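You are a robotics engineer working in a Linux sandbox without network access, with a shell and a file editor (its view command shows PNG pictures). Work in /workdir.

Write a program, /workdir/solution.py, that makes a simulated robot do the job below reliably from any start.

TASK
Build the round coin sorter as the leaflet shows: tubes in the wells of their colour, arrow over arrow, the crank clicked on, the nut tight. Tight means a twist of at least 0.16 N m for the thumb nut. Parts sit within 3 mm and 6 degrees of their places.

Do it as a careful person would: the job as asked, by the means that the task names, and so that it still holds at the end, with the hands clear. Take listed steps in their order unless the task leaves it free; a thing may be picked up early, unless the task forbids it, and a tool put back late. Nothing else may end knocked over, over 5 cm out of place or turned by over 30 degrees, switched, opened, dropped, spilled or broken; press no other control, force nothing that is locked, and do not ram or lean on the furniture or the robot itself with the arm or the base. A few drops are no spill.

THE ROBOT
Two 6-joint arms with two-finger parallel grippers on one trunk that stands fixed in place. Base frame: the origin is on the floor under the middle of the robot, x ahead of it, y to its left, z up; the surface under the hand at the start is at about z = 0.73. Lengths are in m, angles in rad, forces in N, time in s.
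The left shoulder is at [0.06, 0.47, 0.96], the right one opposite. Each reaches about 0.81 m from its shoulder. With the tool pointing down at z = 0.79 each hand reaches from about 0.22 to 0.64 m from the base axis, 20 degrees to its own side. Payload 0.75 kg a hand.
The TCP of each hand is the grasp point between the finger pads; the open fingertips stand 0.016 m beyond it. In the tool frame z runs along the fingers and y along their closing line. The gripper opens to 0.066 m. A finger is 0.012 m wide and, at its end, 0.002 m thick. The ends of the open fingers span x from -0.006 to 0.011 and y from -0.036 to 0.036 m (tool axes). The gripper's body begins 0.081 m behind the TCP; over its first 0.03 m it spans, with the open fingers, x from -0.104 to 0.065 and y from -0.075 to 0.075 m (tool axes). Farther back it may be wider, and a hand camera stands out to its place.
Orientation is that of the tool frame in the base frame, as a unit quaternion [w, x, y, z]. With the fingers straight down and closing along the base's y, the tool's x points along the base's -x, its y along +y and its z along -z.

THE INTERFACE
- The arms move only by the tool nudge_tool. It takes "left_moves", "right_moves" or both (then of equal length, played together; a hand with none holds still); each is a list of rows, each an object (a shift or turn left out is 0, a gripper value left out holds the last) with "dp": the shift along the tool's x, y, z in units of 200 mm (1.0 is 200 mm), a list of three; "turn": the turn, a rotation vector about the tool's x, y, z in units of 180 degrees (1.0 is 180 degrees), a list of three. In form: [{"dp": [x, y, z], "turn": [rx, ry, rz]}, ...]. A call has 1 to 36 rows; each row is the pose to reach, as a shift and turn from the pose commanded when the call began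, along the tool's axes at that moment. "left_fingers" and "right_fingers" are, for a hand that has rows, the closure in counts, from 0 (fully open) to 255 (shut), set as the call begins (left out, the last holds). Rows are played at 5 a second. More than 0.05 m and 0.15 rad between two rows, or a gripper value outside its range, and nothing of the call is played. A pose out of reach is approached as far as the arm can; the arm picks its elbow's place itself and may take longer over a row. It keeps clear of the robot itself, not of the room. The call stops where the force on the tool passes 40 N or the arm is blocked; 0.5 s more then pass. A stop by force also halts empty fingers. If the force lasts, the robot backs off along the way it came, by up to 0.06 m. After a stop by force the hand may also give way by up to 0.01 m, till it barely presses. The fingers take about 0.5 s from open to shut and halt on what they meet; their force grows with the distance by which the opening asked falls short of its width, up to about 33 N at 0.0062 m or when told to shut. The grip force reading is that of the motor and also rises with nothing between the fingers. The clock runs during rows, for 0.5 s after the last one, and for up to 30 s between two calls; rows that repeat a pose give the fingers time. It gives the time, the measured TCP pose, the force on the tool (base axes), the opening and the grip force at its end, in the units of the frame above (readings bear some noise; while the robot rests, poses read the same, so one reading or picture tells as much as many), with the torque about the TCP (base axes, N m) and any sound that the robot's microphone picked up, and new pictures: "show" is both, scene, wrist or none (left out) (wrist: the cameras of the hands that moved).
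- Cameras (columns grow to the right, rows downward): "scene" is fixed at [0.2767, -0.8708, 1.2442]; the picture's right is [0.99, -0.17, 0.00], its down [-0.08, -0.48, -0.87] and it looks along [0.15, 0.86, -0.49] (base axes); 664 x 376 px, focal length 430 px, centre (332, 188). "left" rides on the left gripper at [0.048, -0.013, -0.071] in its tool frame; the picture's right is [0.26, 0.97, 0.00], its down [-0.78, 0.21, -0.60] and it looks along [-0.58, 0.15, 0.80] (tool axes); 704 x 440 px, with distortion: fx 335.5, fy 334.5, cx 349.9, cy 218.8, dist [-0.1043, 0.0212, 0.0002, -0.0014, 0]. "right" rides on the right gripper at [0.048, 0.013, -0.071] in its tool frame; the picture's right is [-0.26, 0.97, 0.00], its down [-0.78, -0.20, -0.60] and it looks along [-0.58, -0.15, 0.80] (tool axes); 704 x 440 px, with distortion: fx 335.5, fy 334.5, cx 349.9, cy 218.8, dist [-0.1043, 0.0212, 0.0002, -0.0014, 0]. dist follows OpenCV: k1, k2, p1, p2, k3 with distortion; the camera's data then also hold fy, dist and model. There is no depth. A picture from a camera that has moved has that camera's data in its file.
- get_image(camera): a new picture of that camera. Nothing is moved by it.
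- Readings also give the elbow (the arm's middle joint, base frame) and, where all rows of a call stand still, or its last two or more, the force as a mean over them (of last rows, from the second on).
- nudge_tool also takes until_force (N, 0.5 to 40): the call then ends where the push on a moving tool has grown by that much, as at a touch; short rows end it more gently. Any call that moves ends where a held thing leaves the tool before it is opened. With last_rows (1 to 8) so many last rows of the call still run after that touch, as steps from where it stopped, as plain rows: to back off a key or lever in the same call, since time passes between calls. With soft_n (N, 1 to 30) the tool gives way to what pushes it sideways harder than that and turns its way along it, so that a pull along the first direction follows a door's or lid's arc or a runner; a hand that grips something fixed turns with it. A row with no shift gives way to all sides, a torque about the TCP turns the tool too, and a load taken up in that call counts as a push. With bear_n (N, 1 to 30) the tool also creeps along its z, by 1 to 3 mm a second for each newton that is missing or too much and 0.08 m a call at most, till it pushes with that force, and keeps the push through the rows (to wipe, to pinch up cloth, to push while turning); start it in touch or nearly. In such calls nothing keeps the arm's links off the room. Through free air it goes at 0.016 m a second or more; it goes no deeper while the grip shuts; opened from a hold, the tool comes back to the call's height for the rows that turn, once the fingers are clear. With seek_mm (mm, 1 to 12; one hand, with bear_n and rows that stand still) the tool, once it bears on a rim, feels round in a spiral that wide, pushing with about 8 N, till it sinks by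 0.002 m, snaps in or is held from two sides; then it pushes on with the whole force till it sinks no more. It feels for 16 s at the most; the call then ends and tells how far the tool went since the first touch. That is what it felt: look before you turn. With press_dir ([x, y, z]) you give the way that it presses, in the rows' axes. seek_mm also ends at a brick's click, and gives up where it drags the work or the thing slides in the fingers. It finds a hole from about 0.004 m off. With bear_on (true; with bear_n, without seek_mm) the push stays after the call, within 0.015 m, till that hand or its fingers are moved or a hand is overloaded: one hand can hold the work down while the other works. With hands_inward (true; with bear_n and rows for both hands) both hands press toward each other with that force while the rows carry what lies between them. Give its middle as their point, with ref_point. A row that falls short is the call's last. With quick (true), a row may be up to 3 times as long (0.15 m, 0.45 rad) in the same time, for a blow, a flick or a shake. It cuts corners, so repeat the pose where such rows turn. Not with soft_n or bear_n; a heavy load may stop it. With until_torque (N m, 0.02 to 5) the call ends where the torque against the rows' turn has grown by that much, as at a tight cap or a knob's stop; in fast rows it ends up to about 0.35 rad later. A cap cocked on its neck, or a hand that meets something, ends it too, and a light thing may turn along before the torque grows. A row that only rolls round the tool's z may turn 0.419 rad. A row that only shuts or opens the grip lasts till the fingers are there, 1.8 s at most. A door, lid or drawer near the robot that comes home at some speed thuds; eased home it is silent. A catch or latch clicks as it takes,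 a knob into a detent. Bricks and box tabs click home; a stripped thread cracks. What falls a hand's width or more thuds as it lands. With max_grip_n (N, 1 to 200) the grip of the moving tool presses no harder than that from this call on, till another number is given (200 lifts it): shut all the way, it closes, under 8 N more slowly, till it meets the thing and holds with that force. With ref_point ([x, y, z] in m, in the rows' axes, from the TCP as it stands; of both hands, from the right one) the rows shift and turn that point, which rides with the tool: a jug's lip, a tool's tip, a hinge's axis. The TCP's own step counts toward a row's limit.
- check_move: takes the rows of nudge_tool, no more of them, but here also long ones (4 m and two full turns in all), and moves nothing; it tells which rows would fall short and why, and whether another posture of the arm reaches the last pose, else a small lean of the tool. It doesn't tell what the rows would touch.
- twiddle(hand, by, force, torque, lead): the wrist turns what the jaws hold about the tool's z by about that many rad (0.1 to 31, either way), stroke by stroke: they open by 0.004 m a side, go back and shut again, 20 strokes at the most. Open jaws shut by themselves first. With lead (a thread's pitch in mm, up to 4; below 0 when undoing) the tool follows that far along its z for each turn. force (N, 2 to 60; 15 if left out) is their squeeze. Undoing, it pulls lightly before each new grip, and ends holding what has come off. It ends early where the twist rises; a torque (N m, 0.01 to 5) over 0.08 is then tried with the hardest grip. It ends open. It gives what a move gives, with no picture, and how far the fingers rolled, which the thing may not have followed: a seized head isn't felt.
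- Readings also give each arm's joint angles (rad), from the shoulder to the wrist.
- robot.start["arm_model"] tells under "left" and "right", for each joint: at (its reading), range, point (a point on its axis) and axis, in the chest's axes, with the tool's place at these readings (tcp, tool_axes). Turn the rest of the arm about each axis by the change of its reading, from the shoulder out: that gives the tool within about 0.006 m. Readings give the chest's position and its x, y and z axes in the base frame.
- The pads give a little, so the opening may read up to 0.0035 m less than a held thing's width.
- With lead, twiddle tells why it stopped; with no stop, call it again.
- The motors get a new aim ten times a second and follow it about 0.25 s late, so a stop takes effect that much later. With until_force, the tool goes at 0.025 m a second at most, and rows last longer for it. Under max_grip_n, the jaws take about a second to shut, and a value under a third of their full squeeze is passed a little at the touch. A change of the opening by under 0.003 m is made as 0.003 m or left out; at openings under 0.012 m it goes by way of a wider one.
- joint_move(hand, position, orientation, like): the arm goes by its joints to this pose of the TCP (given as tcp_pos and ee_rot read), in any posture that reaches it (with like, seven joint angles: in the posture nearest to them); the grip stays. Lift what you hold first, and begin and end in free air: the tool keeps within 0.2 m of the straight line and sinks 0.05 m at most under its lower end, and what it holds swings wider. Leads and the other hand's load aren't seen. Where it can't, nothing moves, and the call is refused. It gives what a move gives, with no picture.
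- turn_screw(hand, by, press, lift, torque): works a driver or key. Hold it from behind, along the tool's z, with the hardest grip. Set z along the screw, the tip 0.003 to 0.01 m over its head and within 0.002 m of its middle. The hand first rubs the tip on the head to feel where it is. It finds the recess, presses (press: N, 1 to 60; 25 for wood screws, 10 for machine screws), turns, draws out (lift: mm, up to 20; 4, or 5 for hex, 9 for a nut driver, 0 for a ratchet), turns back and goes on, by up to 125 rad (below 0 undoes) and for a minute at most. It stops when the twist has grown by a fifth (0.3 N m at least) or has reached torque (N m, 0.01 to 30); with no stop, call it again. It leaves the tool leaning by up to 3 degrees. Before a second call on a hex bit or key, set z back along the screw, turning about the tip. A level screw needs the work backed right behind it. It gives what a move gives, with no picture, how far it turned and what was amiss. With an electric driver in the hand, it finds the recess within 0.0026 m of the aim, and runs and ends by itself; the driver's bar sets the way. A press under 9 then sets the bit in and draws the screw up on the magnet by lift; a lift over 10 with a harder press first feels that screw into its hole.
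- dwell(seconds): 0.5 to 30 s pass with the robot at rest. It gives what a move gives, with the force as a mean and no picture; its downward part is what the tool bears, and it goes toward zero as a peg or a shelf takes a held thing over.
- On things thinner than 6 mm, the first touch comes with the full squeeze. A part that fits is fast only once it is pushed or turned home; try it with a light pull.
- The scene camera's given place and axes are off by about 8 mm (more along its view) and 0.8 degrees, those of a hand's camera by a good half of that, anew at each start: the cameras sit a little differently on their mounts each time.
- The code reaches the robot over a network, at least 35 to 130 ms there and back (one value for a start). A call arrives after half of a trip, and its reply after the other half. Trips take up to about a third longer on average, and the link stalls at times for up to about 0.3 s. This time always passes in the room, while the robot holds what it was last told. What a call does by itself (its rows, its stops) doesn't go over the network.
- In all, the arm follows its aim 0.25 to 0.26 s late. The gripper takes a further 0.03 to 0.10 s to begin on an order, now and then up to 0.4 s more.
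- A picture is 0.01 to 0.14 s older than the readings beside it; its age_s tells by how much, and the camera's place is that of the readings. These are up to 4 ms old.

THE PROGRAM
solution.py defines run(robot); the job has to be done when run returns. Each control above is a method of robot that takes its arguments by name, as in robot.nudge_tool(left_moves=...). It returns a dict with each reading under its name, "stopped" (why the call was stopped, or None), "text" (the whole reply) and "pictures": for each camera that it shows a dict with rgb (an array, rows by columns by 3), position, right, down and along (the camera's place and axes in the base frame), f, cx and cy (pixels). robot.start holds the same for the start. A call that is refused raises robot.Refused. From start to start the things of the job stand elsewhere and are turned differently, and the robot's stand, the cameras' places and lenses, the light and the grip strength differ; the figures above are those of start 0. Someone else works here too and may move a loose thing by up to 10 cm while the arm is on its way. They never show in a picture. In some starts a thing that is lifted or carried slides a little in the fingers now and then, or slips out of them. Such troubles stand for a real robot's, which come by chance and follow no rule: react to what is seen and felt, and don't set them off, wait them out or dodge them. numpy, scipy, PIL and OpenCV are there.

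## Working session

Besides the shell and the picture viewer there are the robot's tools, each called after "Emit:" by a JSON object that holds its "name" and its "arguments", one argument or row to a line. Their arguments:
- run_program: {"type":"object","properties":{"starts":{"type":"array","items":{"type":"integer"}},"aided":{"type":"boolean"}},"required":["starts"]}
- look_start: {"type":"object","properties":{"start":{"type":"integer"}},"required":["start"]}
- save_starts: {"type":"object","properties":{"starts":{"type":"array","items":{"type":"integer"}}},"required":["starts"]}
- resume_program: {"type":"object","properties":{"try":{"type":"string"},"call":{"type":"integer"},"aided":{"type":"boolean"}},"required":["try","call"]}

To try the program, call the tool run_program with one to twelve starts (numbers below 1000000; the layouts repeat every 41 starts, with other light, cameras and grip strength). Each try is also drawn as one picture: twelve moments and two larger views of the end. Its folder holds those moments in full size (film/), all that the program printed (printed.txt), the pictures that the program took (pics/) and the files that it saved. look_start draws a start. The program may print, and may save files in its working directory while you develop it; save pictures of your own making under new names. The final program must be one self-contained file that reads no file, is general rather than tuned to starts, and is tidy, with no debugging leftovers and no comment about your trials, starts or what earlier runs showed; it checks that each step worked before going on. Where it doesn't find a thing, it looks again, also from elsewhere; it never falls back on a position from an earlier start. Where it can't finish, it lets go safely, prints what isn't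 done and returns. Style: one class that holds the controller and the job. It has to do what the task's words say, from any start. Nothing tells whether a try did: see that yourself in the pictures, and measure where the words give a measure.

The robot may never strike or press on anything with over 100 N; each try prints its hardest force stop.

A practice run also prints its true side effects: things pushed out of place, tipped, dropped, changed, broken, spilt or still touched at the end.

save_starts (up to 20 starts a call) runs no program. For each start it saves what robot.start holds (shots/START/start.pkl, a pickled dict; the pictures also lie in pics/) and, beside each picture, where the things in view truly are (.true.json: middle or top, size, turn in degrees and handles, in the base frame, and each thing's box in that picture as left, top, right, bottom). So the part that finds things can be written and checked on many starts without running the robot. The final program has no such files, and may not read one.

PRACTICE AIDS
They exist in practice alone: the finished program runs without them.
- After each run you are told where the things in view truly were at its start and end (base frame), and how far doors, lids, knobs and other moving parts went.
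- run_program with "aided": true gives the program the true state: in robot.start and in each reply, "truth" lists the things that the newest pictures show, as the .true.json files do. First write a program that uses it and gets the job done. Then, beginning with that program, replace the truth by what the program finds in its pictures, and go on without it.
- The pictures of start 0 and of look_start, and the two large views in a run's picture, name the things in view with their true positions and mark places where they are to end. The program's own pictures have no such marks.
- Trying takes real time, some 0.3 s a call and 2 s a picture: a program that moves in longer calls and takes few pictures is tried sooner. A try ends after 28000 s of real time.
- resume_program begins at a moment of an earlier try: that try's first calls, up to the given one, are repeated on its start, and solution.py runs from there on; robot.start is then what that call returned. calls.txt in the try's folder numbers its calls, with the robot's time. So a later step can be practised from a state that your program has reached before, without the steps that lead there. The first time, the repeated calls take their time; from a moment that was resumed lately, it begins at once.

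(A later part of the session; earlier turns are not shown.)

```bash
cd /workdir && cat src/d_job.py | head -420
```

```text
# ---------------------------------------------------------------- the controller and the job

BASE_TOP = 0.752              # defines the height of the program's own frame
TRAY_FLOOR = BASE_TOP - 18 * MM
PAD = np.array([1.5, 0, 10]) * MM          # the middle of a grip, in tool axes
WIDE_OPEN = 0.066
PLUMB_REACH = 0.562           # how far out from the shoulder the hand can stand plumb on the nut
LOOSE = np.r_[5 * MM, 5 * MM, 1.5 * MM, 0.003, 0.003, 0.2]   # the play of a fit to a standing thing
SNUG = 0.12                   # N m: more than a nut that still runs free ever reads
TIGHT = 0.24                  # N m: what the nut needs, the wrist's own friction and a margin

# The hand's swing from its natural heading, its tilt and lean (degrees), the camera's distance.
FIRST_VIEWS = ((50, 0, 0, 0.24), (0, 28, 0, 0.22), (-50, 0, 0, 0.24), (0, 0, 0, 0.21))
CLOSE_VIEWS = ((15, 8, 18, 0.19), (70, 0, 0, 0.17), (0, 32, 0, 0.16), (-70, 0, 0, 0.17),
               (-15, 8, -18, 0.19))
# Where to look for the base, and for parts (mirrored for the right arm).
BASE_AIMS = ((0.45, 0), (0.45, 0.13), (0.45, -0.13), (0.56, 0), (0.34, 0))
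PART_AIMS = ((0.40, 0.26), (0.54, 0.26), (0.40, 0.42), (0.54, 0.42), (0.30, 0.34), (0.42, 0.12),
             (0.42, 0.56), (0.62, 0.34), (0.58, 0.12), (0.56, 0.56), (0.28, 0.14), (0.28, 0.52))


class Slipped(RuntimeError):
    """The held part has left the fingers."""


class CoinSorterBuilder:
    """Controls both arms and builds the sorter. A step that can't be done raises RuntimeError."""

    def __init__(self, robot):
        self.robot = robot
        self.arms = [make_arm(side, robot.start) for side in ('right', 'left')]
        self.poses = {}          # where each thing was last seen
        self.built = ['base']    # what belongs to the sorter so far
        self.base_views = []     # what the arms are calibrated from
        self.base_stand = 0      # counts the places where the base has stood
        self.stand = None        # where the sorter is to stand
        self.builder = self.arms[1]   # the arm by whose camera the sorter's pose is known
        self.sounds = []
        self.note(robot.start)

    # ------------------------------------------------------------ moving

    def note(self, reading):
        self.reading = reading
        self.sounds.append(str(reading.get('heard')))
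        for arm in self.arms:
            w, *xyz = reading[arm.side + '_ee_rot']
            pose = frame(reading[arm.side + '_tcp_pos'], Rotation.from_quat([*xyz, w]).as_matrix())
            angles = np.array(reading[arm.side + '_joint angles'])[JOINTS]
            arm.joints = solve_joints(arm, forward, pose, angles)
            arm.opening = reading[arm.side + '_opening']

    def tool(self, arm):
        return true_forward(arm, arm.joints)[0]

    def relax(self, arm):
        """Command what just bears the arm's weight: it stops pressing, and its command is known."""
        arm.command = arm.joints + lead(arm, arm.joints, np.zeros(6))
        pose = forward(arm, arm.command)[0]
        try:
            self.note(self.robot.joint_move(
                hand=arm.side, position=pose[:3, 3].tolist(),
                orientation=np.roll(Rotation.from_matrix(pose[:3, :3]).as_quat(), 1).tolist(),
                like=self.reading[arm.side + '_joint angles']))
        except self.robot.Refused:
            arm.command = arm.joints

    def nudge(self, arm, steps, command, **options):
        """Play steps (shift and turn) that end at this joint command; tells whether all ran."""
        rows = [{'dp': (s[:3] / 0.2).tolist(), 'turn': (s[3:] / np.pi).tolist()} for s in steps]
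        self.note(self.robot.nudge_tool(**{arm.side + '_moves': rows}, **options))
        arm.command = command
        lost = 'left the tool' in str(self.reading['stopped'])
        cut_short = self.reading['stopped'] or 'out of reach' in self.reading['text']
        if cut_short:
            self.relax(arm)
        if arm.held and (lost or arm.opening < SHAPES[arm.held].width / 4):
            name, arm.held = arm.held, None
            self.poses[name] = upright((*self.tool(arm)[:2, 3], TRAY_FLOOR))
            raise Slipped(f'the {name} slipped out of the fingers')
        return not cut_short

    def play(self, arm, commands, opening=None):
        """Pass through a list of joint commands; tells whether the arm got to the last."""
        rows, ahead, fingers = [arm.command], list(commands)[::-1], {}
        if opening is not None:
            fingers[arm.side + '_fingers'] = round(float(np.clip(1 - opening / WIDE_OPEN, 0, 1)) * 255)
        while ahead:
            step = step_between(forward(arm, rows[-1])[0], forward(arm, ahead[-1])[0])
            if np.linalg.norm(step[:3]) > 0.047 or np.linalg.norm(step[3:]) > 0.14:
                ahead.append((rows[-1] + ahead[-1]) / 2)
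            else:
                rows.append(ahead.pop())
        for first in range(1, len(rows), 36):
            chunk, origin = rows[first:first + 36], inverse(forward(arm, arm.command)[0])
            steps = [step_between(np.eye(4), origin @ forward(arm, row)[0]) for row in chunk]
            if not self.nudge(arm, steps, chunk[-1], **fingers):
                return False
        return True

    def roll(self, arm, angle, pace, **options):
        """Turn the wrist's last joint alone to this angle, by `pace` a row."""
        whole = angle - arm.command[5]
        angles = np.linspace(0, whole, int(abs(whole) / pace) + 2)
        steps = [np.r_[np.zeros(5), a] for a in [*angles[1:], whole]]
        return self.nudge(arm, steps, np.r_[arm.command[:5], angle], **options)

    def follow(self, arm, path, free=True, opening=None):
        """Follow a joint path with leading commands; in free air, learn what lead it takes."""
        path, commands = np.vstack([arm.joints, path]), []
        for i, joints in enumerate(path):
            ahead = path[min(i + 3, len(path) - 1)] - path[max(i - 1, 0)]
            arm.direction = np.where(np.abs(ahead) > 0.002, np.sign(ahead), arm.direction)
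            commands.append(joints + lead(arm, joints, arm.direction))
        done = self.play(arm, commands + commands[-1:], opening)
        if done and free and np.abs(path[-1] - arm.joints).max() > 0.04:
            self.relax(arm)
            return False
        if done and free:
            miss = 0.25 * np.clip(path[-1] - arm.joints, -0.008, 0.008)
            arm.friction += [miss * (arm.direction > 0), miss * (arm.direction < 0)]
        return done

    def glide(self, arm, goals, speed, free=True, opening=None):
        """Take the tool along straight lines through the goal poses."""
        start, joints, path = self.tool(arm), arm.joints, []
        for goal in goals:
            step = step_between(start, goal)
            count = int(max(np.linalg.norm(step[:3]) / (0.2 * speed),
                            np.linalg.norm(step[3:]) / 0.1)) + 1
            shares = np.arange(1, count + 1) / count
            for share in shares - 0.1 * np.sin(2 * np.pi * shares):
                pose = within_reach(arm, moved(start, step * share))
                joints = solve_joints(arm, true_forward, pose, joints)
                path.append(joints)
            # Where the short way round would wind the wrist past its stop, it goes the long way.
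            for joints, share in zip(path[-count:], shares * (wrap(joints[5]) - joints[5])):
                joints[5] += share
            start = goal
        return self.follow(arm, path, free, opening)

    def fly(self, arm, goal, opening=None):
        """Go to the goal by way of a height at which hand and load clear everything."""
        hang = 20 * MM + (SHAPES[arm.held].grips[0][0][2] if arm.held else 0)
        tops = [pose[2, 3] + form.height for form, pose in self.things(without=[arm.held])]
        height = max([TRAY_FLOOR + 0.092, *tops]) + hang + 12 * MM
        for _ in range(2):
            route = [raised(pose, height - pose[2, 3]) for pose in (self.tool(arm), goal)
                     if pose[2, 3] < height]
            if self.glide(arm, route + [goal], 0.16, opening=opening):
                return
        raise RuntimeError(f'the {arm.side} arm was stopped on its way')

    def park(self, arm):
        spot = arm.shoulder * [1, 0.85, 0] + [0.27, 0, 1.0]
        if np.linalg.norm(self.tool(arm)[:3, 3] - spot) > 0.04:
            axes = pointing_down(heading(arm, spot), 0)
            self.fly(arm, frame(spot, axes), None if arm.held else WIDE_OPEN)

    def travel(self, arm, goal, opening=None):
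        """Get the other arm out of the way and go to the goal."""
        self.park(self.arms[arm is self.arms[0]])
        self.fly(arm, goal, opening)

    def settle(self, arm, goal, point, tolerance):
        """Correct the command until the tool's `point` is over where the goal has it."""
        for _ in range(8):
            tool = self.tool(arm)
            miss, twist = carry(goal, point) - carry(tool, point), step_between(tool, goal)[3:]
            if np.linalg.norm(miss[:2]) > 5 * MM or np.linalg.norm(twist[:2]) > 1.3 * DEG:
                self.glide(arm, [goal], 0.04)
            elif np.linalg.norm(miss[:2]) > tolerance or abs(twist[2]) > 0.45 * DEG:
                self.play(arm, [arm.command + 0.75 * fine_step(arm, point, np.r_[miss, twist])] * 2)
            else:
                break

    def lower(self, arm, goal, point, stride, sway=0.0):
        """Go straight down by strides until the tool's `point` is as low as the goal has it.

        Where it is held up, it feels about by up to `sway`. Returns the height that lacks.
        """
        def lacking():
            return (carry(self.tool(arm), point) - carry(goal, point))[2]

        def command(depth):
            return solve_joints(arm, true_forward, within_reach(arm, raised(top, -depth), limit=0.594),
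                                arm.command)

        taut = arm.command.copy()
        taut[1] = (arm.joints + lead(arm, arm.joints, SINKING))[1]
        top, whole, depth = true_forward(arm, taut)[0], lacking(), 0.0
        while lacking() > 1.2 * MM:
            step = min(lacking(), stride)
            depths = np.linspace(depth, depth + step, int(step / (4 * MM)) + 2)
            if not self.play(arm, [command(d) for d in [*depths[1:], depths[-1]]]):
                break
            depth, before = depths[-1], lacking()
            if depth - (whole - before) > 6 * MM:
                if before < 3 * MM or not sway:
                    break
                depth = whole - before + 4 * MM
                middle = command(depth)
                spiral = [polar(sway * min(i / 12, 1), 45 * i) for i in [*range(1, 21), 0, 0]]
                self.play(arm, [middle + fine_step(arm, point, [x, y, 0, 0, 0, 0]) for x, y in spiral])
                if before - lacking() < 2 * MM:
                    break
        return lacking()

    def set_fingers(self, arm, opening):
        self.play(arm, [arm.command] * 3, opening)

    def nearer_arm(self, point):
        """The free arm that has the shorter way to the point."""
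        return min(self.arms, key=lambda arm: (bool(arm.held), np.linalg.norm(point - arm.shoulder)))

    # ------------------------------------------------------------ looking

    def things(self, names=None, without=()):
        return [(SHAPES[name], self.poses[name]) for name in (self.poses if names is None else names)
                if name not in without]

    def look(self, arm):
        picture = self.robot.get_image(camera=arm.side)['pictures'][arm.side]
        joints = solve_joints(arm, forward, camera_pose(picture) @ inverse(arm.mount), arm.joints)
        view = make_view(picture, true_forward(arm, joints)[0], true_mount(arm), arm.opening,
                         arm.gains, 4 if arm.calibrated else 14)
        view.arm, view.joints = arm, joints
        return view

    def look_at(self, arm, target, distance, swing=0, tilt=0, lean=0):
        """Go where the camera has the target between the open fingers, and take a picture."""
        axes = pointing_down(heading(arm, target) + swing * DEG, tilt * DEG, lean * DEG)
        eye = arm.mount[:3, 3]
        sight = np.array([10, 0, 16]) * MM - eye
        pose = frame(target - axes @ (eye + distance * sight / np.linalg.norm(sight)), axes)
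        self.travel(arm, within_reach(arm, pose, np.asarray(target)), WIDE_OPEN)
        return self.look(arm)

    def spot(self, view, name, centre, radius, any_yaw=False):
        """The pose of the named loose part if it shows within `radius` of the centre."""
        form = SHAPES[name]
        others = self.things(without=[name, *self.built[1:]] if name in PARTS[-6:] else [name])
        yaws = np.arange(-30, 31, 5) * DEG + (yaw_of(self.poses[name]) if name in self.poses else 0)
        if any_yaw:
            yaws = np.arange(-0.5, 0.5, 7.5 * DEG / max(form.period, 1)) * form.period
        for found in sightings(view, form, centre, radius, yaws, LOOSE,
                               count=6 if name in PILLARS else 3):
            position = found.pose[:3, 3]
            rivals = [Record(painted=form.painted, colour=SHAPES[tube].colour)
                      for tube in TUBES if name in TUBES and tube != name]
            if (found.share > 0.62 and found.seen > 35 + 65 * (found.whole < 0.45) and found.colour > 0.35
                    and -7 * MM < position[2] - centre[2] < 4 * MM
                    and all(colour_match(view, r, found.pose[None]) < found.colour for r in rivals)
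                    and all(np.linalg.norm(position - p[:3, 3]) > 15 * MM for _, p in others)):
                return upright(position, yaw_of(found.pose) if form.period else 0)
        return None

    def survey(self, arm, names):
        """Look over the arm's side of the table until the named parts are found."""
        for x, y in PART_AIMS:
            if all(name in self.poses for name in names):
                return
            aim = np.array([x, y * np.sign(arm.shoulder[1]), TRAY_FLOOR])
            view = self.look_at(arm, aim, 0.33)
            for name in names:
                if name not in self.poses:
                    pose = self.spot(view, name, aim, 0.21)
                    if pose is not None:
                        self.poses[name] = pose

    def search(self, name):
        """Look for a part that is not where it was: first near there, then all over the table."""
        last = self.poses.pop(name)[:2, 3]
        aims = [(x, y * side) for x, y in PART_AIMS for side in (-1, 1)]
        for aim in [last, *sorted(aims, key=lambda aim: np.linalg.norm(aim - last))]:
            aim = np.r_[aim, TRAY_FLOOR]
            arm = self.nearer_arm(aim)
            pose = self.spot(self.look_at(arm, aim, 0.3), name, aim, 0.13, any_yaw=True)
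            if pose is not None:
                self.poses[name] = pose
                return
        raise RuntimeError(f'the {name} was not found')

    # ------------------------------------------------------------ calibration

    def sight_base(self, view, centre, radius, yaws):
        """Find the bare base in a view whose camera pose is only roughly known, and keep it."""
        spread = np.r_[[0.02] * 3, 0.08, 0.08, 0.2]
        for height in (0, 0.02, -0.02):
            for found in sightings(view, SHAPES['base'], centre + UP * height, radius, yaws, spread):
                if found.share > 0.4:
                    found = fit(view, [(SHAPES['base'], found.pose)], spread)
                if found.share > 0.7 and found.seen > 250:
                    self.base_views.append(Record(arm=view.arm, joints=view.joints, stand=self.base_stand,
                                                  base=inverse(view.camera) @ found.pose))
                    return found.pose
        return None

    def solve_calibration(self):
        """Find the arms' errors that make all views of the base agree; returns the worst misfit."""
        stands = sorted({view.stand for view in self.base_views})

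        def seen_base(view, calibration):
            return (true_forward(view.arm, view.joints, calibration)[0]
                    @ true_mount(view.arm, calibration) @ view.base)

        def misfits(x):
            rows = []
            for view in self.base_views:
                bx, by, yaw = x[38:].reshape(-1, 3)[stands.index(view.stand)]
                seen = seen_base(view, x[:19] if view.arm is self.arms[0] else x[19:38])
                rows.append(step_between(upright((bx, by, BASE_TOP), yaw), seen))
            return np.array(rows) / np.r_[[0.2 * MM] * 3, [0.06 * DEG] * 3]

        guess = [arm.calibration for arm in self.arms]
        for stand in stands:
            view = next(view for view in self.base_views if view.stand == stand)
            pose = seen_base(view, view.arm.calibration)
            guess.append([*pose[:2, 3], yaw_of(pose)])
        x = least_squares(lambda x: np.r_[misfits(x).ravel(), x[:38] / np.tile(CALIBRATION_SPREAD, 2)],
                          np.concatenate(guess), method='lm', x_scale=0.01).x
        self.arms[0].calibration, self.arms[1].calibration = x[:19], x[19:38]
        self.poses['base'] = upright((*x[-3:-1], BASE_TOP), x[-1])
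        return np.abs(misfits(x)).max()

    def find_base(self, arm):
        known = [self.poses['base'][:2, 3]] if 'base' in self.poses else []
        for yaws in (np.arange(-30, 31, 5), np.arange(-180, 180, 5)):
            for aim in [*known, *BASE_AIMS]:
                aim = np.r_[aim, BASE_TOP]
                view = self.look_at(arm, aim, 0.3, tilt=5)
                pose = self.sight_base(view, aim, 0.15, yaws * DEG)
                if pose is not None:
                    grey = np.median(sample(view.image, pixels(view, carry(
                        inverse(view.camera) @ pose, SHAPES['base'].painted))), axis=0)
                    gains = arm.gains * SHAPES['base'].colour / grey
                    arm.gains = gains / gains.mean()
                    return
        raise RuntimeError('the base was not found')

    def calibrate(self, arm, views):
        """Look at the base from several sides and calibrate the arm from that."""
        self.find_base(arm)
        for swing, tilt, lean, distance in views:
            if self.solve_calibration() > 6:
                self.base_stand += 1
                self.base_views[-1].stand = self.base_stand
                self.solve_calibration()
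            base = self.poses['base']
            view = self.look_at(arm, base[:3, 3], distance, swing, tilt, lean)
            yaws = yaw_of(base) + np.arange(-8, 9, 2) * DEG
            if self.sight_base(view, base[:3, 3], 0.035, yaws) is None:
                self.base_stand += 1
                self.find_base(arm)
        self.solve_calibration()
        arm.calibrated = True

    # ------------------------------------------------------------ gripping

    def plan_grip(self, arm, name, goal):
        """The tool's pose in the part's axes that best suits both where it is and its goal."""
        form = SHAPES[name]
        options = [(frame(point, pointing_down(yaw, tilt * DEG)) @ frame(-PAD), yaw, tilt)
                   for point, yaw in form.grips for tilt in range(0, 41, 4)]
        grips = np.array([option[0] for option in options])
        cost = np.array([float(option[2]) for option in options])
        for pose, play in ((self.poses[name], 12 * MM), (goal, 4 * MM)):
            tools = pose @ grips
            swing = [wrap(yaw_of(pose) + yaw - heading(arm, pose[:3, 3])) for _, yaw, _ in options]
            cost += 5 * np.square(swing) + 1000 * (np.abs(swing) > 130 * DEG)
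            excess = np.array([stretch(arm, raised(tool, 20 * MM)) for tool in tools]) - REACH
            cost += 10 * np.maximum(excess / MM + 4, 0)
            points = (hand_points(form.width + play) @ tools[:, :3, :3].transpose(0, 2, 1)
                      + tools[:, None, :3, 3])
            near = [(f, at) for f, at in self.things(without=[name])
                    if np.linalg.norm(at[:2, 3] - pose[:2, 3]) < 0.2]
            gap = clearance(points, near) / MM
            cost += 2 * np.maximum(4 - gap, 0) + 12 * np.maximum(1 - gap, 0)
        return grips[cost.argmin()]

    def grasp(self, arm, name, tool):
        """Come down on the part with the tool at this pose and shut the fingers on it."""
        form = SHAPES[name]
        above = max(self.poses[name][2, 3] + form.solids[0].high - carry(tool, PAD)[2], 0) + 16 * MM
        self.glide(arm, [raised(tool, above)], 0.08, opening=min(form.width + 12 * MM, WIDE_OPEN))
        self.settle(arm, raised(tool, above), PAD, 1.5 * MM)
        if self.lower(arm, tool, PAD, 15 * MM) > 4 * MM:
            return False
        self.settle(arm, tool, PAD, 1 * MM)
        self.set_fingers(arm, 0)
        return abs(arm.opening - form.width) < 5 * MM

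    def release(self, arm, name):
        """Open the fingers a little and draw them up off the part."""
        arm.held = None
        self.set_fingers(arm, SHAPES[name].width + SHAPES[name].slack)
        self.glide(arm, [raised(self.tool(arm), 35 * MM)], 0.05)

    # ------------------------------------------------------------ the sorter's stand

    def seat_of(self, name):
        anchor = 'gauge plate' if 'gauge plate' in self.built else 'base'
        return self.poses[anchor] @ inverse(SHAPES[anchor].seat) @ SHAPES[name].seat

    def shift_sorter(self, shift):
        for name in self.built:
            self.poses[name] = shift @ self.poses[name]

    def check_sorter(self, view, pivot, others=()):
        """Bring the sorter's pose up to date, most exactly at the pivot; tells whether it is there."""
        spread = np.r_[2 * MM, 2 * MM, 0.7 * MM, 0.002, 0.002, 0.02]
        covered = TUBES if len(self.built) > len(TUBES) + len(PILLARS) else ()
        found = fit(view, self.things(self.built, covered), spread, [*others, *self.things(covered)],
                    pivot=pivot)
        if found.seen > 60 and found.share > 0.55:
            self.shift_sorter(upright(pivot + found.step[:3], found.step[5]) @ frame(-pivot))
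        return found.share > 0.45
```

```bash
cd /workdir && sed -n 420,700p src/d_job.py
```

```text
    def find_sorter(self, newest=()):
        """Look for the sorter with a free arm; returns how far it is from where it was."""
        base = self.poses['base']
        riders = placed(self.things([*self.built[1:], *newest]), inverse(base))
        yaws = yaw_of(base) + np.arange(-40, 41, 5) * DEG
        for aim in [base[:2, 3], *BASE_AIMS]:
            aim = np.r_[aim, BASE_TOP]
            arm = self.nearer_arm(aim)
            view = self.look_at(arm, aim, 0.33)
            for found in sightings(view, SHAPES['base'], aim, 0.13, yaws, LOOSE, riders):
                if found.share > 0.47 and found.seen > 150:
                    self.shift_sorter(upright(found.pose[:3, 3], yaw_of(found.pose)) @ inverse(base))
                    return np.linalg.norm(found.pose[:2, 3] - base[:2, 3])
        raise RuntimeError('the sorter was not found')

    def working_spot(self):
        """Where on the free table between the parts both arms reach the base, one of them plumb."""
        base, shoulder = self.poses['base'][:3, 3], self.arms[1].shoulder
        discs = np.array([[*carry(pose, [*solid.centre, 0])[:2], solid.radius]
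                          for form, pose in self.things(without=['base']) for solid in form.solids])
        x = min(base[0], (discs[:, 0] - discs[:, 2]).min() + 0.095)
        on_left = discs[:, 1] > base[1]
        most = max(base[1], (discs[:, 1] - discs[:, 2])[on_left].min(initial=1) - 0.13)
        least = min(base[1], (discs[:, 1] + discs[:, 2])[~on_left].max(initial=-1) + 0.125)
        plumb = shoulder[1] - np.sqrt(PLUMB_REACH ** 2 - (x - shoulder[0]) ** 2)
        y = max(plumb, 0.015) if most > min(plumb, -least) else -plumb
        return upright((x, np.clip(y, least, most), BASE_TOP))

    def pull_sorter(self, tolerance):
        """Slide the sorter to the working spot: by the web between two wells, or by a tube."""
        handle = [name for name in self.built if name == 'base' or name in TUBES][-1]
        for _ in range(0 if 'gauge plate' in self.built else 5):
            base, pose = self.poses['base'], self.poses[handle]
            if np.linalg.norm(self.stand[:2, 3] - base[:2, 3]) < tolerance:
                return
            arm = self.nearer_arm(base[:3, 3])
            if self.check_sorter(self.look_at(arm, base[:3, 3], 0.22), pose[:3, 3]):
                pose = self.poses[handle]
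                goal = self.stand @ inverse(self.poses['base']) @ pose
                grip = self.plan_grip(arm, handle, goal)
                self.travel(arm, raised(pose @ grip, 0.04))
                if self.grasp(arm, handle, pose @ grip):
                    self.drag(arm, goal @ grip)
                    shift = self.tool(arm) @ inverse(pose @ grip)
                    self.shift_sorter(upright((*shift[:2, 3], 0), yaw_of(shift)))
                self.release(arm, handle)
            self.find_sorter()

    def drag(self, arm, goal):
        """Slide what the arm grips over the table, making up for the lag that its friction brings."""
        start, lag = self.tool(arm), np.zeros(6)
        for share in (0.25, 0.5, 0.75, 1, 1):
            target = moved(start, share * step_between(start, goal))
            self.glide(arm, [moved(target, lag)], 0.04, free=False)
            lag[:2] = np.clip(lag + step_between(self.tool(arm), target), -0.025, 0.025)[:2]
        self.relax(arm)

    # ------------------------------------------------------------ assembling

    def check_grip(self, view):
        """Measure how the held part sits in the fingers."""
        arm, form = view.arm, SHAPES[view.arm.held]
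        local = Record(**{**vars(view), 'camera': inverse(view.tool) @ view.camera})
        sorter = placed(self.things(self.built), inverse(view.tool))
        spread = np.r_[3 * MM, 1 * MM, 3 * MM, 2 * DEG, 5 * DEG, 3 * DEG]

        def fit_from(grip):
            return fit(local, [(form, grip)], spread, sorter, (10, 7, 5, 3, 2, 2), PAD)

        found = fit_from(arm.grip)
        if found.share < 0.8:
            slides = np.array([frame(PAD + np.array([x, 0, z]) * MM, turn([0, pitch * DEG, 0]))
                               for pitch in range(-24, 25, 3) for x in range(-8, 9) for z in range(-14, 15)])
            guesses = best_poses(local, [(form, np.eye(4))], slides @ frame(-PAD) @ arm.grip,
                                 0.8 * MM, 4, sorter)
            best = max(map(fit_from, guesses), key=lambda f: f.share, default=found)
            found = best if best.share > found.share + 0.1 else found
        if found.share > 0.55:
            arm.grip = found.pose
        return found

    def pick(self, arm, name):
        """Look at the part from close by, take it and lift it."""
        form, pose = SHAPES[name], self.poses[name]
        tool = pose @ self.plan_grip(arm, name, self.seat_of(name))
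        self.travel(arm, tool @ frame(UP * -(0.035 + form.height - form.grips[0][0][2])), WIDE_OPEN)
        view = self.look(arm)
        if np.linalg.norm(pose[:2, 3] - self.seat_of(name)[:2, 3]) < 10 * MM:
            # The part is in its place already, but may sit high or askew there.
            found = fit(view, [(form, pose)], np.r_[[3 * MM] * 3, [2 * DEG] * 3], self.things(self.built),
                        (10, 7, 5, 3, 2, 2))
            pose = found.pose if found.share > 0.45 else None
        else:
            pose = self.spot(view, name, pose[:3, 3], 12 * MM)
        if pose is None:
            self.search(name)
            return False
        self.poses[name] = pose
        if not self.grasp(arm, name, pose @ self.plan_grip(arm, name, self.seat_of(name))):
            self.release(arm, name)
            return False
        arm.held, arm.grip = name, inverse(self.tool(arm)) @ pose
        self.glide(arm, [raised(self.tool(arm), 20 * MM)], 0.03, free=False)
        return True

    def insert(self, arm, name):
        """Bring the held part over its place, aim it by the camera and lower it home."""
        form, hidden = SHAPES[name], False

        def tool_at(height):
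            return raised(self.seat_of(name), height) @ inverse(arm.grip)

        def sorter_is_there():
            view = self.look(arm)
            self.check_grip(view)
            mouth = self.seat_of(name)[:3, 3] + UP * form.entry
            return self.check_sorter(view, mouth, [(form, view.tool @ arm.grip)]) or hidden

        for attempt in range(6):
            self.travel(arm, tool_at(form.entry + 10 * MM))
            there = sorter_is_there()
            if there:
                foot = arm.grip[:3, 3]
                self.glide(arm, [tool_at(form.entry + 4 * MM)], 0.03)
                self.settle(arm, tool_at(form.entry + 3 * MM), foot, 0.6 * MM)
                lacking = self.lower(arm, tool_at(0), foot, 6 * MM, 2.5 * MM)
                there = sorter_is_there()
                if there and lacking < (3.5 + 0.7 * attempt) * MM:
                    self.poses[name] = self.tool(arm) @ arm.grip
                    return
                self.glide(arm, [tool_at(form.entry + 10 * MM)], 0.03, free=False)
            if not there:
                hidden = self.find_sorter() < 4 * MM
                if stretch(arm, tool_at(form.entry)) > REACH:
                    self.pull_sorter(12 * MM)
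        raise RuntimeError(f'the {name} does not go into its place')

    def click_on(self, arm):
        """Push the held crank straight down, harder and harder; tells whether it snapped on."""
        give = true_forward(arm, arm.joints)[1][2] / STIFFNESS
        resting, before = arm.joints + lead(arm, arm.joints, SINKING), len(self.sounds)
        snapped = False
        for force in np.arange(8, 34, 3):
            played = self.play(arm, [resting - give * force] * 3)
            snapped = any('snap' in sound or 'click' in sound for sound in self.sounds[before:])
            if snapped or not played:
                break
        self.play(arm, [resting] * 2)
        return snapped

    def tighten(self, arm):
        """Turn the held nut on by small steps and return the twist that it takes.

        Only a few steps follow once it resists: the fingers would wring themselves off it.
        """
        twists = [0, 0]
        while (arm.command[5] < ROLL_LIMIT and min(twists[-2:]) < TIGHT and len(twists) < 16
               and sum(twist > SNUG for twist in twists) < 4):
            self.roll(arm, arm.command[5] + 0.04, 0.1)
            twists.append(self.reading[arm.side + '_wrist_torque'][2])
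        return min(twists[-2:])

    def grip_nut(self, arm):
        """Wind the wrist back and take the nut, plumb over the spindle; tells whether it is held."""
        form = SHAPES['thumb nut']
        self.roll(arm, -ROLL_LIMIT, 0.4)
        tool, spot = self.tool(arm), carry(self.seat_of('thumb nut'), [0, 0, 11 * MM])
        plumb = within_reach(arm, frame(spot, pointing_down(np.arctan2(-tool[0, 1], tool[1, 1]), 0)))
        if abs(tool[2, 3] - spot[2]) > 2.5 * MM:
            self.glide(arm, [plumb], 0.03)
        self.settle(arm, plumb, PAD * UP, 1.2 * MM)
        self.set_fingers(arm, 0)
        return abs(arm.opening - form.width) < 2.5 * MM

    def screw_on(self):
        """Run the nut down with the wrist, stroke by stroke; tells whether it is then tight."""
        form, twist = SHAPES['thumb nut'], 0
        spot = self.seat_of('thumb nut')[:3, 3]
        arm = self.nearer_arm(spot)
        if not self.check_sorter(self.look_at(arm, spot, 0.16), spot):
            self.find_sorter()
            return False
        spot = self.seat_of('thumb nut')[:3, 3] + UP * 45 * MM
        self.travel(arm, frame(spot, pointing_down(heading(arm, spot), 0)), form.width + form.slack)
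        for _ in range(12):
            if twist >= TIGHT or not self.grip_nut(arm):
                break
            if twist > SNUG or not self.roll(arm, ROLL_LIMIT - 0.4, 0.2, until_torque=0.1):
                twist = self.tighten(arm)
            self.set_fingers(arm, form.width + form.slack)
        self.release(arm, 'thumb nut')
        self.builder = arm
        return twist >= TIGHT

    def inspect(self, arm, name, depth=0.0):
        """Tell by looking whether the part sits in its place; None if it isn't seen there at all."""
        form, verdict = SHAPES[name], None
        spread = np.r_[1 * MM, 1 * MM, 2 * MM, 1 * DEG, 1 * DEG, 5 * DEG]
        for swing in (0, 50, -50):
            top = carry(self.seat_of(name), UP * form.height)
            view = self.look_at(arm, top, 0.21, swing, tilt=8)
            if not self.check_sorter(view, top, [(form, self.seat_of(name))]):
                self.poses[name] = self.seat_of(name)
                self.find_sorter([name])
                continue
            place, sorter = raised(self.seat_of(name), -depth), self.things(self.built, [name])
            guesses = [raised(place, height) @ upright((0, 0, 0), yaw * DEG)
                       for height in np.arange(0, form.entry + 4 * MM, 4 * MM)
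                       for yaw in ((0, 10, 20) if name == 'thumb nut' else (0,))]
            fits = [fit(view, [(form, guess)], spread, sorter) for guess in guesses]
            for found in fits:
                found.seated = np.linalg.norm(found.pose[:3, 3] - place[:3, 3]) < 2.6 * MM
            found = max(fits, key=lambda f: f.share + 0.08 * f.seated)
            if found.share > 0.5:
                self.poses[name], verdict = found.pose, found.seated
            if verdict:
                break
        return verdict

    def take_over(self, arm, name):
        """Let the arm see the sorter from where it will hold the part, which may hide it then."""
        mouth = raised(self.seat_of(name), SHAPES[name].entry)
        self.travel(arm, raised(mouth, 30 * MM) @ self.plan_grip(arm, name, self.seat_of(name)))
        if self.check_sorter(self.look(arm), mouth[:3, 3]):
            self.builder = arm
        else:
            self.find_sorter()

    def fit_part(self, name):
        """One attempt to take the part and put it in; tells whether it then sits in its place."""
        self.pull_sorter(30 * MM)
        arm = self.nearer_arm(self.poses[name][:3, 3])
        if arm is not self.builder:
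            self.take_over(arm, name)
        if not self.pick(arm, name):
            return False
        self.insert(arm, name)
        fast = name != 'crank' or self.click_on(arm)
        self.release(arm, name)
        return fast and self.inspect(arm, name)

    def mount(self, name):
        for arm in self.arms[::-1]:
            self.survey(arm, [name])
        for _ in range(5 if name in self.poses else 0):
            try:
                if self.fit_part(name):
                    self.built.append(name)
                    return
            except Slipped:
                self.search(name)
        raise RuntimeError(f'the {name} could not be put in')

    def prepare(self):
        right, left = self.arms
        for arm in self.arms:
            self.relax(arm)
        for arm in self.arms:
            self.calibrate(arm, FIRST_VIEWS)
        self.survey(left, [*TUBES, *PILLARS, 'coin wheel'])
        self.survey(right, ['gauge plate', 'hopper ring', 'crank', 'collar', 'thumb nut'])
        pillars = sorted((self.poses.pop(name) for name in PILLARS if name in self.poses),
                         key=lambda pose: np.linalg.norm(pose[:3, 3] - left.shoulder))
        self.poses.update(zip(PILLARS, pillars))
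        self.stand = self.working_spot()
        self.pull_sorter(12 * MM)
        self.base_stand += 1
        for arm in self.arms:
            self.calibrate(arm, CLOSE_VIEWS)

    def build(self):
        self.prepare()
        for name in PARTS:
            self.mount(name)
        if not any(self.screw_on() for _ in range(2)):
            raise RuntimeError('the thumb nut did not come tight')
        if not self.inspect(self.builder, 'thumb nut', THREAD):
            raise RuntimeError('the thumb nut is tight but not down on the collar')
        for arm in self.arms:
            self.park(arm)
```

```bash
cd /workdir && cat src/a_geom.py && cat src/dev.py mk.py
```

```text
"""Build the round coin sorter with two soft arms and their hand cameras.

Each arm first calibrates itself by looking at the sorter's base from several sides. The base is
pulled to where both arms reach it. Then every part is found by its outline and colour, picked up,
measured in the fingers, lowered into its place and inspected there.

Poses are 4 x 4 matrices, lengths are in m; only the drawings of the parts are in mm.
"""
from types import SimpleNamespace as Record

import cv2
import numpy as np
from scipy.optimize import least_squares
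from scipy.spatial.transform import Rotation

MM = 1e-3
DEG = np.pi / 180
UP = np.array([0.0, 0.0, 1.0])


# ---------------------------------------------------------------- poses

def turn(vector):
    return cv2.Rodrigues(np.asarray(vector, float))[0]


def frame(position=(0, 0, 0), rotation=np.eye(3)):
    pose = np.eye(4)
    pose[:3, :3], pose[:3, 3] = rotation, position
    return pose


def upright(position, yaw=0.0):
    return frame(position, turn(UP * yaw))


def inverse(pose):
    return frame(-pose[:3, :3].T @ pose[:3, 3], pose[:3, :3].T)


def carry(pose, points):
    return np.asarray(points) @ pose[:3, :3].T + pose[:3, 3]


def raised(pose, height):
    return frame(UP * height) @ pose


def moved(pose, step):
    """The pose shifted by step[:3] and turned about its own origin by step[3:], in outer axes."""
    return frame(pose[:3, 3] + step[:3], turn(step[3:]) @ pose[:3, :3])


def step_between(start, end):
    rotation = Rotation.from_matrix(end[:3, :3] @ start[:3, :3].T)
    return np.r_[end[:3, 3] - start[:3, 3], rotation.as_rotvec()]


def yaw_of(pose):
    return np.arctan2(pose[1, 0], pose[0, 0])


def lean_of(pose):
    return np.arccos(np.clip(pose[2, 2], -1, 1))


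def wrap(angle, period=2 * np.pi):
    return (angle + period / 2) % period - period / 2


def polar(radius, degrees):
    return radius * np.cos(degrees * DEG), radius * np.sin(degrees * DEG)


def pointing_down(yaw, tilt, lean=0.0):
    """Tool axes with the fingers tilted from straight down toward the heading `yaw`."""
    return turn(UP * yaw) @ turn([0, -tilt, 0]) @ turn([lean, 0, 0]) @ np.diag([-1.0, 1, -1])


# ---------------------------------------------------------------- drawings of the parts

def arc(x, y, z, radius, start=0, end=360):
    """Samples of an edge: each row holds a point and the edge's direction there."""
    count = int(np.clip(radius * 3, 12, 90) * (end - start) / 360) + 1
    c, s = polar(1, start + (np.arange(count) + 0.5) * (end - start) / count)
    return np.c_[x + radius * c, y + radius * s, np.full(count, z), -s, c, np.zeros(count)]


def line(start, end, spacing=3.0):
    span = np.subtract(end, start)
    length = np.linalg.norm(span)
    along = np.linspace(0.18, 0.82, max(3, int(0.64 * length / spacing)))
    return np.c_[start + along[:, None] * span, np.tile(span / length, (len(along), 1))]


def outline(corners, z, spacing=3.0):
    points = [(x, y, z) for x, y in corners]
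    return np.vstack([line(a, b, spacing) for a, b in zip(points, points[1:] + points[:1])])


def cylinder(x, y, radius, low, high, holes=(), outlined=False):
    """An upright solid with round holes; `outlined` if its two sides show as edges."""
    return Record(centre=np.array([x, y]) * MM, radius=radius * MM, low=low * MM, high=high * MM,
                  holes=np.reshape(holes, (-1, 3)) * MM, outlined=outlined)


def shape(edges, solids, colour, painted, period, slack=16 * MM, **handling):
    """A part: its edges, the upright cylinders it is made of, and points that show its colour.

    `period` is the turn after which it looks the same (0 for a round part).
    """
    edges = np.vstack(edges) * [MM, MM, MM, 1, 1, 1]
    return Record(edges=edges, solids=solids, colour=np.array(colour, float),
                  painted=np.vstack(painted)[:, :3] * MM, period=period * DEG,
                  height=max(s.high for s in solids), slack=slack, **handling)


def seat(x, y, z):
    return frame(np.array([x, y, z]) * MM)


def axial_grips(height, yaws=range(-180, 180, 10)):
    """Ways to take a round part: the point between the pads, and the hand's heading."""
    return [(np.array([0, 0, height]) * MM, yaw * DEG) for yaw in yaws]


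# name: direction of its well on the base, the coin's diameter, colour; in the leaflet's order
TUBES = {
    'purple tube': (-22.5, 23.43, (135, 70, 170)), 'green tube': (292.5, 21.4, (85, 155, 60)),
    'orange tube': (247.5, 20.3, (235, 125, 40)), 'blue tube': (202.5, 18.0, (55, 105, 190)),
    'yellow tube': (157.5, 28.4, (235, 195, 35)), 'teal tube': (112.5, 27.3, (50, 155, 145)),
    'red tube': (67.5, 25.9, (200, 55, 45)), 'white tube': (22.5, 24.5, (215, 210, 205))}
PILLARS = {'first pillar': -45, 'second pillar': 45, 'third pillar': 225, 'fourth pillar': 135}
WELLS = [(*polar(52, angle), coin / 2) for angle, coin, _ in TUBES.values()]
CORNERS = (45, 135, 225, 315)


def draw_base():
    edges = [arc(x, y, 0, coin + 3.65) for x, y, coin in WELLS]
    edges += [arc(*polar(88, a), 0, 4.3) for a in CORNERS]
    label = np.array([(4.55, 9.07), (-4.55, 9.07), (-4.55, -9.07), (4.55, -9.07)])
    edges += [outline(label + (1.5 * x, 1.5 * y), 0, 2.2) for x, y, _ in WELLS]
    edges += [outline([(-93.35, 0), (-79.9, -8.3), (-79.9, 8.3)], 0, 1.8),
              outline([(90, 90), (-95, 90), (-95, -90), (90, -90)], 0, 6)]
    webs = [(np.array([*polar(48, a), -2]) * MM, (a + flip) * DEG)
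            for a in (0, 225, 270, 315) for flip in (0, 180)]
    solids = [cylinder(0, 0, 82, -22, 0, [(x, y, coin + 3.65) for x, y, coin in WELLS])]
    solids += [cylinder(*polar(88, a), 28, -22, 0) for a in CORNERS]
    return shape(edges, solids, (72, 74, 78),
                 [arc(0, 0, 0, 20), [(*polar(73, a), 0, 0, 0, 0) for a in CORNERS]], 360,
                 grips=webs, width=14 * MM, slack=5 * MM, seat=seat(0, 0, 0))


def draw_tube(angle, coin, colour):
    inner, outer = coin / 2 + 0.1, coin / 2 + 3.1
    return shape([arc(0, 0, 75, inner), arc(0, 0, 75, outer), arc(0, 0, 3, outer)],
                 [cylinder(0, 0, outer, 3, 75, [(0, 0, inner)], True)], colour,
                 [arc(0, 0, 75, inner + 1.5)[::3]], 0, grips=axial_grips(66), width=2 * outer * MM,
                 slack=6 * MM, seat=seat(*polar(52, angle), -16.7), entry=16.7 * MM)


def draw_pillar(angle):
    return shape([arc(0, 0, 78, 7), arc(0, 0, 14, 7), arc(0, 0, 92, 2.5)],
                 [cylinder(0, 0, 4, 0, 14), cylinder(0, 0, 7, 14, 78, (), True),
                  cylinder(0, 0, 4, 78, 90, (), True)],
                 (190, 170, 160), [[(0, 0, z) for z in range(35, 90, 8)]], 0,
                 grips=axial_grips(66), width=14 * MM, seat=seat(*polar(88, angle), -14),
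                 slack=10 * MM, entry=14 * MM)


def draw_ears():
    edges = [arc(*polar(88, a), 4, 4.95) for a in CORNERS]
    edges += [arc(*polar(88, a), 4, 10.8, a - 90, a + 90) for a in CORNERS]
    solids = [cylinder(*polar(r, a), 10.8, 0, 4, [(*polar(88, a), 4.95)])
              for a in CORNERS for r in (80, 88)]
    return edges, solids


def draw_plate():
    edges, solids = draw_ears()
    edges += [arc(x, y, 4, coin + rim) for x, y, coin in WELLS for rim in (0, 3.5)]
    edges += [arc(0, 0, 4, 74, a + 14, a + 76) for a in (45, 225, 315)]
    edges += [outline([(-88, 0), (-74.5, -9), (-74.5, 9)], 4, 2),
              arc(0, 0, 4, 7), arc(0, 0, 49, 7), arc(0, 0, 64.5, 3)]
    solids += [cylinder(0, 0, 74, 0, 4, WELLS), cylinder(-78, 0, 9, 0, 4),
               cylinder(0, 0, 7, 4, 49, (), True), cylinder(0, 0, 3, 49, 64.5, (), True)]
    return shape(edges, solids, (215, 212, 205), [arc(0, 0, 4, 24)[::6]], 360,
                 grips=axial_grips(28), width=14 * MM, seat=seat(0, 0, 64), entry=14 * MM)


def draw_ring():
    edges, solids = draw_ears()
    edges += [arc(0, 0, 24, 72), arc(0, 0, 24, 68.9), arc(0, 0, 0, 68.9)]
    solids += [cylinder(0, 0, 72, 0, 24, [(0, 0, 68.9)], True)]
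    # The ring is taken by its wall just ahead of an ear, which the hand's camera then sees.
    wall = [(np.array([*polar(70.45, a + side * off), 13]) * MM, (a + side * (off + 90)) * DEG)
            for a in CORNERS for off in (16, 22) for side in (-1, 1)]
    return shape(edges, solids, (55, 56, 60), [arc(0, 0, 23, 70.45)[::6]], 90,
                 grips=wall, width=3 * MM, seat=seat(0, 0, 68), entry=10 * MM)


def draw_wheel():
    notches = range(30, 390, 60)
    edges = [arc(*polar(54.8, a), 3, 15.26, a + 63, a + 297) for a in notches]
    edges += [arc(0, 0, 3, 65.75, a + 15, a + 45) for a in notches]
    edges += [arc(0, 0, 26, 12.4), arc(0, 0, 26, 7.4)]
    solids = [cylinder(0, 0, 65.75, 0, 3, [(*polar(54.8, a), 15.26) for a in notches]),
              cylinder(0, 0, 13.9, 3, 25, [(0, 0, 7.4)], True)]
    return shape(edges, solids, (230, 115, 55), [arc(0, 0, 3, 30)[::6]], 60,
                 grips=axial_grips(14), width=27.8 * MM, seat=seat(0, 0, 68), entry=45 * MM)


def draw_crank():
    edges = [arc(0, 0, 16, 18), arc(0, 0, 16, 7.6), arc(0, 0, 0, 18, -60, 240),
             arc(0, -60, 35.7, 10), arc(0, -60, 18, 10), arc(0, -60, 40.8, 7)]
    edges += [line((x, -14, 14.4), (x, -56, 14.4)) for x in (-7.7, 7.7)]
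    solids = [cylinder(0, 0, 18, 0, 16, [(0, 0, 7.6)], True), cylinder(0, -60, 10, 18, 37, (), True)]
    arm = [cylinder(0, -y, 7.7, 8, 14.4) for y in range(22, 64, 8)]
    return shape(edges, solids + arm, (210, 55, 50), [arc(0, -60, 40, 4)[::2]], 360,
                 grips=axial_grips(9, range(50, 131, 10)) + axial_grips(9, range(-130, -49, 10)),
                 width=36 * MM, seat=seat(0, 0, 86), entry=27 * MM)


def draw_collar():
    return shape([arc(0, 0, 10, 12), arc(0, 0, 10, 7.5), arc(0, 0, 0, 12)],
                 [cylinder(0, 0, 12, 0, 10, [(0, 0, 7.5)], True)], (220, 218, 212),
                 [arc(0, 0, 10, 9.7)[::3]], 0, grips=axial_grips(9), width=24 * MM,
                 seat=seat(0, 0, 102.5), entry=10.5 * MM)


def draw_nut():
    corners = [polar(14.1, a) for a in range(0, 360, 30)]
    # The nut is taken by two flats, with its axis on that of the wrist.
    flats = [(np.array([*polar(-1.5, a), 9]) * MM, a * DEG) for a in range(-165, 180, 30)]
    return shape([outline(corners, 14.5, 1), arc(0, 0, 14.5, 3.25), outline(corners, 3.5, 1)],
                 [cylinder(0, 0, 13.75, 3.5, 14.5, [(0, 0, 3.25)])], (205, 165, 60),
                 [arc(0, 0, 14.5, 8.5)[::3]], 30, grips=flats,
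                 width=27.4 * MM, seat=seat(0, 0, 118.7), entry=9.8 * MM)


SHAPES = {'base': draw_base(),
          **{name: draw_tube(*data) for name, data in TUBES.items()},
          **{name: draw_pillar(angle) for name, angle in PILLARS.items()},
          'gauge plate': draw_plate(), 'hopper ring': draw_ring(), 'coin wheel': draw_wheel(),
          'crank': draw_crank(), 'collar': draw_collar(), 'thumb nut': draw_nut()}
PARTS = list(SHAPES)[1:]
THREAD = 6 * MM               # how far the nut runs down from its seat on the thread's start


# ================= dev harness =================
import pickle, time, traceback, functools
np.set_printoptions(suppress=True, linewidth=220, precision=1)
LOG = []; LENIENT = False
import builtins
_out = open('log.txt', 'w')
def print(*a, **k): builtins.print(*a, file=_out, flush=True)
T0 = time.time()
class Tap:
    def __init__(s, r): s.r = r; s.n = 0; s.start = r.start; s.Refused = r.Refused; s.t = r.start['t']
    def __getattr__(s, k):
        f = getattr(s.r, k)
        def g(**kw):
            o = f(**kw); s.n += 1; s.t = o.get('t', s.t)
            if o.get('stopped'): print('   !! stopped', s.n, o['stopped'])
            for l in o['text'].split('\n'):
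                if l.startswith('heard') or 'short' in l or 'reach' in l or 'clear' in l: print('   ~~', s.n, l)
            return o
        return g
def mm(v): return np.round(np.asarray(v) * 1000, 1)
def ps(T): return 'None' if T is None else '%s y%.1f l%.1f' % (mm(T[:3, 3]), yaw_of(T) / DEG, lean_of(T) / DEG)
def fs(f): return 'n%d s%.2f d%s r%s' % (f.seen, f.share, mm(f.step[:3]), f.step[3:] / DEG)
LASTFIT = [None]; _fit = fit
def fit(*a, **k): LASTFIT[0] = _fit(*a, **k); return LASTFIT[0]
class Dev(CoinSorterBuilder):
    def say(s, *a): print('[%d %.0f]' % (s.robot.n, s.robot.t), *a)
    def state(s): return {k: v for k, v in vars(s).items() if k != 'robot'}
    def check(s, tag):
        pickle.dump(s.state(), open('ck_%s.pkl' % tag.replace(' ', '_'), 'wb')); s.say('== checkpoint', tag)
    def look(s, arm):
        v = super().look(arm); import sys
        LOG.append(dict(n=s.robot.n, by=sys._getframe(1).f_code.co_name + '/' + sys._getframe(2).f_code.co_name, side=arm.side, joints=v.joints, cal=arm.calibration.copy(), opening=arm.opening, gains=arm.gains.copy(),
                        poses=dict(s.poses), built=list(s.built), held=arm.held, grip=arm.grip, tool=v.tool, camera=v.camera))
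        return v
    def follow(s, arm, path, free=True, opening=None):
        q0 = arm.joints; r = super().follow(arm, path, free, opening)
        if VERBOSE > 1:
            e = step_between(true_forward(arm, np.array(path[-1]))[0], s.tool(arm))
            s.say('      mv', arm.side[0], len(path), 'dq', np.round((path[-1] - q0) * 1000).astype(int), 'miss', mm(arm.joints - path[-1]), 'xyz', mm(e[:3]), 'F', s.reading[arm.side + '_contact_force'])
        return r
    def play(s, arm, commands, opening=None):
        r = super().play(arm, commands, opening); import sys
        f = sys._getframe(1); by = f.f_code.co_name
        if VERBOSE > 1 and by in ('settle', 'lower', 'press'):
            g, p = f.f_locals.get('goal', np.eye(4)), f.f_locals.get('point', np.zeros(3))
            s.say('      mv', by, len(commands), mm(carry(s.tool(arm), p) - carry(g, p)), step_between(g, s.tool(arm))[3:] / DEG, 'off', mm(arm.command - arm.joints), s.reading[arm.side + '_contact_force'])
        return r
    def settle(s, arm, goal, point, tol):
        n = s.robot.n; super().settle(arm, goal, point, tol)
        if VERBOSE: s.say('   settle', s.robot.n - n, mm(carry(s.tool(arm), point) - carry(goal, point)), step_between(goal, s.tool(arm))[3:] / DEG)
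    def lower(s, arm, goal, point, *a, **k):
        r = super().lower(arm, goal, point, *a, **k)
        if VERBOSE: s.say('   lower', a, mm(carry(s.tool(arm), point) - carry(goal, point)), step_between(goal, s.tool(arm))[3:] / DEG, 'off', mm(arm.command - arm.joints), s.reading[arm.side + '_contact_force'], s.reading[arm.side + '_opening'])
        return r
    def spot(s, view, name, centre, radius, **k):
        old = s.poses.get(name); r = super().spot(view, name, centre, radius, **k)
        if r is not None or radius < .1: s.say('  spot', name, ps(r), '' if old is None or r is None else mm(r[:3, 3] - old[:3, 3]))
        return r
    def sight_base(s, view, *a):
        r = super().sight_base(view, *a)
        if VERBOSE or r is None: s.say('  base', view.arm.side, ps(r))
        return r
    def calibrate(s, arm, views):
        super().calibrate(arm, views); c = arm.calibration
        s.say('cal', arm.side, 'misfit %.1f' % s.solve_calibration(), c[:6] / DEG, mm(c[6:9]), c[9:12] / DEG, mm(c[12:16]), mm(c[16:]), 'gains', np.round(arm.gains * 100), ps(s.poses['base']))
    def working_spot(s):
        r = super().working_spot(); s.say('spot for base', ps(r)); return r
    def plan_grip(s, arm, name, goal):
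        g = super().plan_grip(arm, name, goal)
        if VERBOSE: s.say('  plan', name, arm.side, 'yaw %.0f tilt %.0f' % (np.arctan2(-g[0, 1], g[1, 1]) / DEG, 180 - lean_of(g) / DEG), 'stretch %.3f %.3f' % (stretch(arm, s.poses[name] @ g), stretch(arm, goal @ g)))
        return g
    def grasp(s, arm, name, tool):
        r = super().grasp(arm, name, tool); s.say('  grasp', name, r, mm(arm.opening), mm(SHAPES[name].width)); return r
    def check_sorter(s, *a, **k):
        r = super().check_sorter(*a, **k); s.say('  sorter', fs(LASTFIT[0]), '' if r else 'NOT THERE'); return r
    def find_sorter(s, *a):
        r = super().find_sorter(*a); s.say('  FIND sorter', mm(r), ps(s.poses['base']), fs(LASTFIT[0])); return r
    def check_grip(s, view):
        f = super().check_grip(view); s.say('  grip', fs(f)); return f
    def inspect(s, arm, name, *a):
        r = super().inspect(arm, name, *a); e = step_between(s.seat_of(name), s.poses[name]) if name in s.poses else np.zeros(6)
        s.say('INSPECT', name, r, mm(e[:3]), e[3:] / DEG, 'real %.0f' % (time.time() - T0)); return r or LENIENT
    def roll(s, arm, angle, pace, **k):
        r = super().roll(arm, angle, pace, **k)
        s.say('   roll %.2f q6 %.3f' % (angle, arm.joints[5]), r, mm(s.tool(arm)[:3, 3] - s.seat_of('thumb nut')[:3, 3]), 'T', s.reading[arm.side + '_wrist_torque'][2], s.reading[arm.side + '_contact_force'], mm(arm.opening)); return r
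    def click_on(s, arm):
        n = s.robot.n; r = super().click_on(arm); s.say('  CLICK', r, s.robot.n - n); return r
    def grip_nut(s, arm):
        r = super().grip_nut(arm); s.say('   grip_nut', arm.side, r, mm(arm.opening)); return r
    def screw_on(s):
        s.check('screw'); r = super().screw_on(); s.say('  SCREW', r); return r
    def mount(s, name):
        s.check(name); super().mount(name)
def run(robot):
    t0 = time.time()
    if STATE:
        b = Dev.__new__(Dev); vars(b).update(pickle.loads(STATE)); b.robot = Tap(robot); b.robot.n = CALL0; b.sounds = []; b.stand = vars(b).get('stand', b.poses.get('base')); b.note(robot.start)
    else:
        pickle.dump(robot.start, open('start.pkl', 'wb')); b = Dev(Tap(robot))
    try: script(b)
    except Exception as e: traceback.print_exc(file=_out); builtins.print('FAILED', repr(e)[:200])
    pickle.dump(LOG, open('log.pkl', 'wb')); b.check('end'); builtins.print('real %.0f s' % (time.time() - t0), 'built', len(b.built))
"""mk.py 'script body' [verbose] [checkpoint file, call]  -> solution.py (dev build)"""
import sys,textwrap
src=''.join(open('/workdir/src/%s.py'%f).read() for f in('a_geom','b_vision','c_arm','d_job','dev'))
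st=open(sys.argv[3],'rb').read() if len(sys.argv)>3 else None
src+='VERBOSE=%s\nCALL0=%s\nSTATE=%r\ndef script(b):\n%s\n'%(sys.argv[2] if len(sys.argv)>2 else 0,sys.argv[4] if st else 0,st,textwrap.indent(sys.argv[1],'    '))
compile(src,'s','exec');open('/workdir/solution.py','w').write(src)
```

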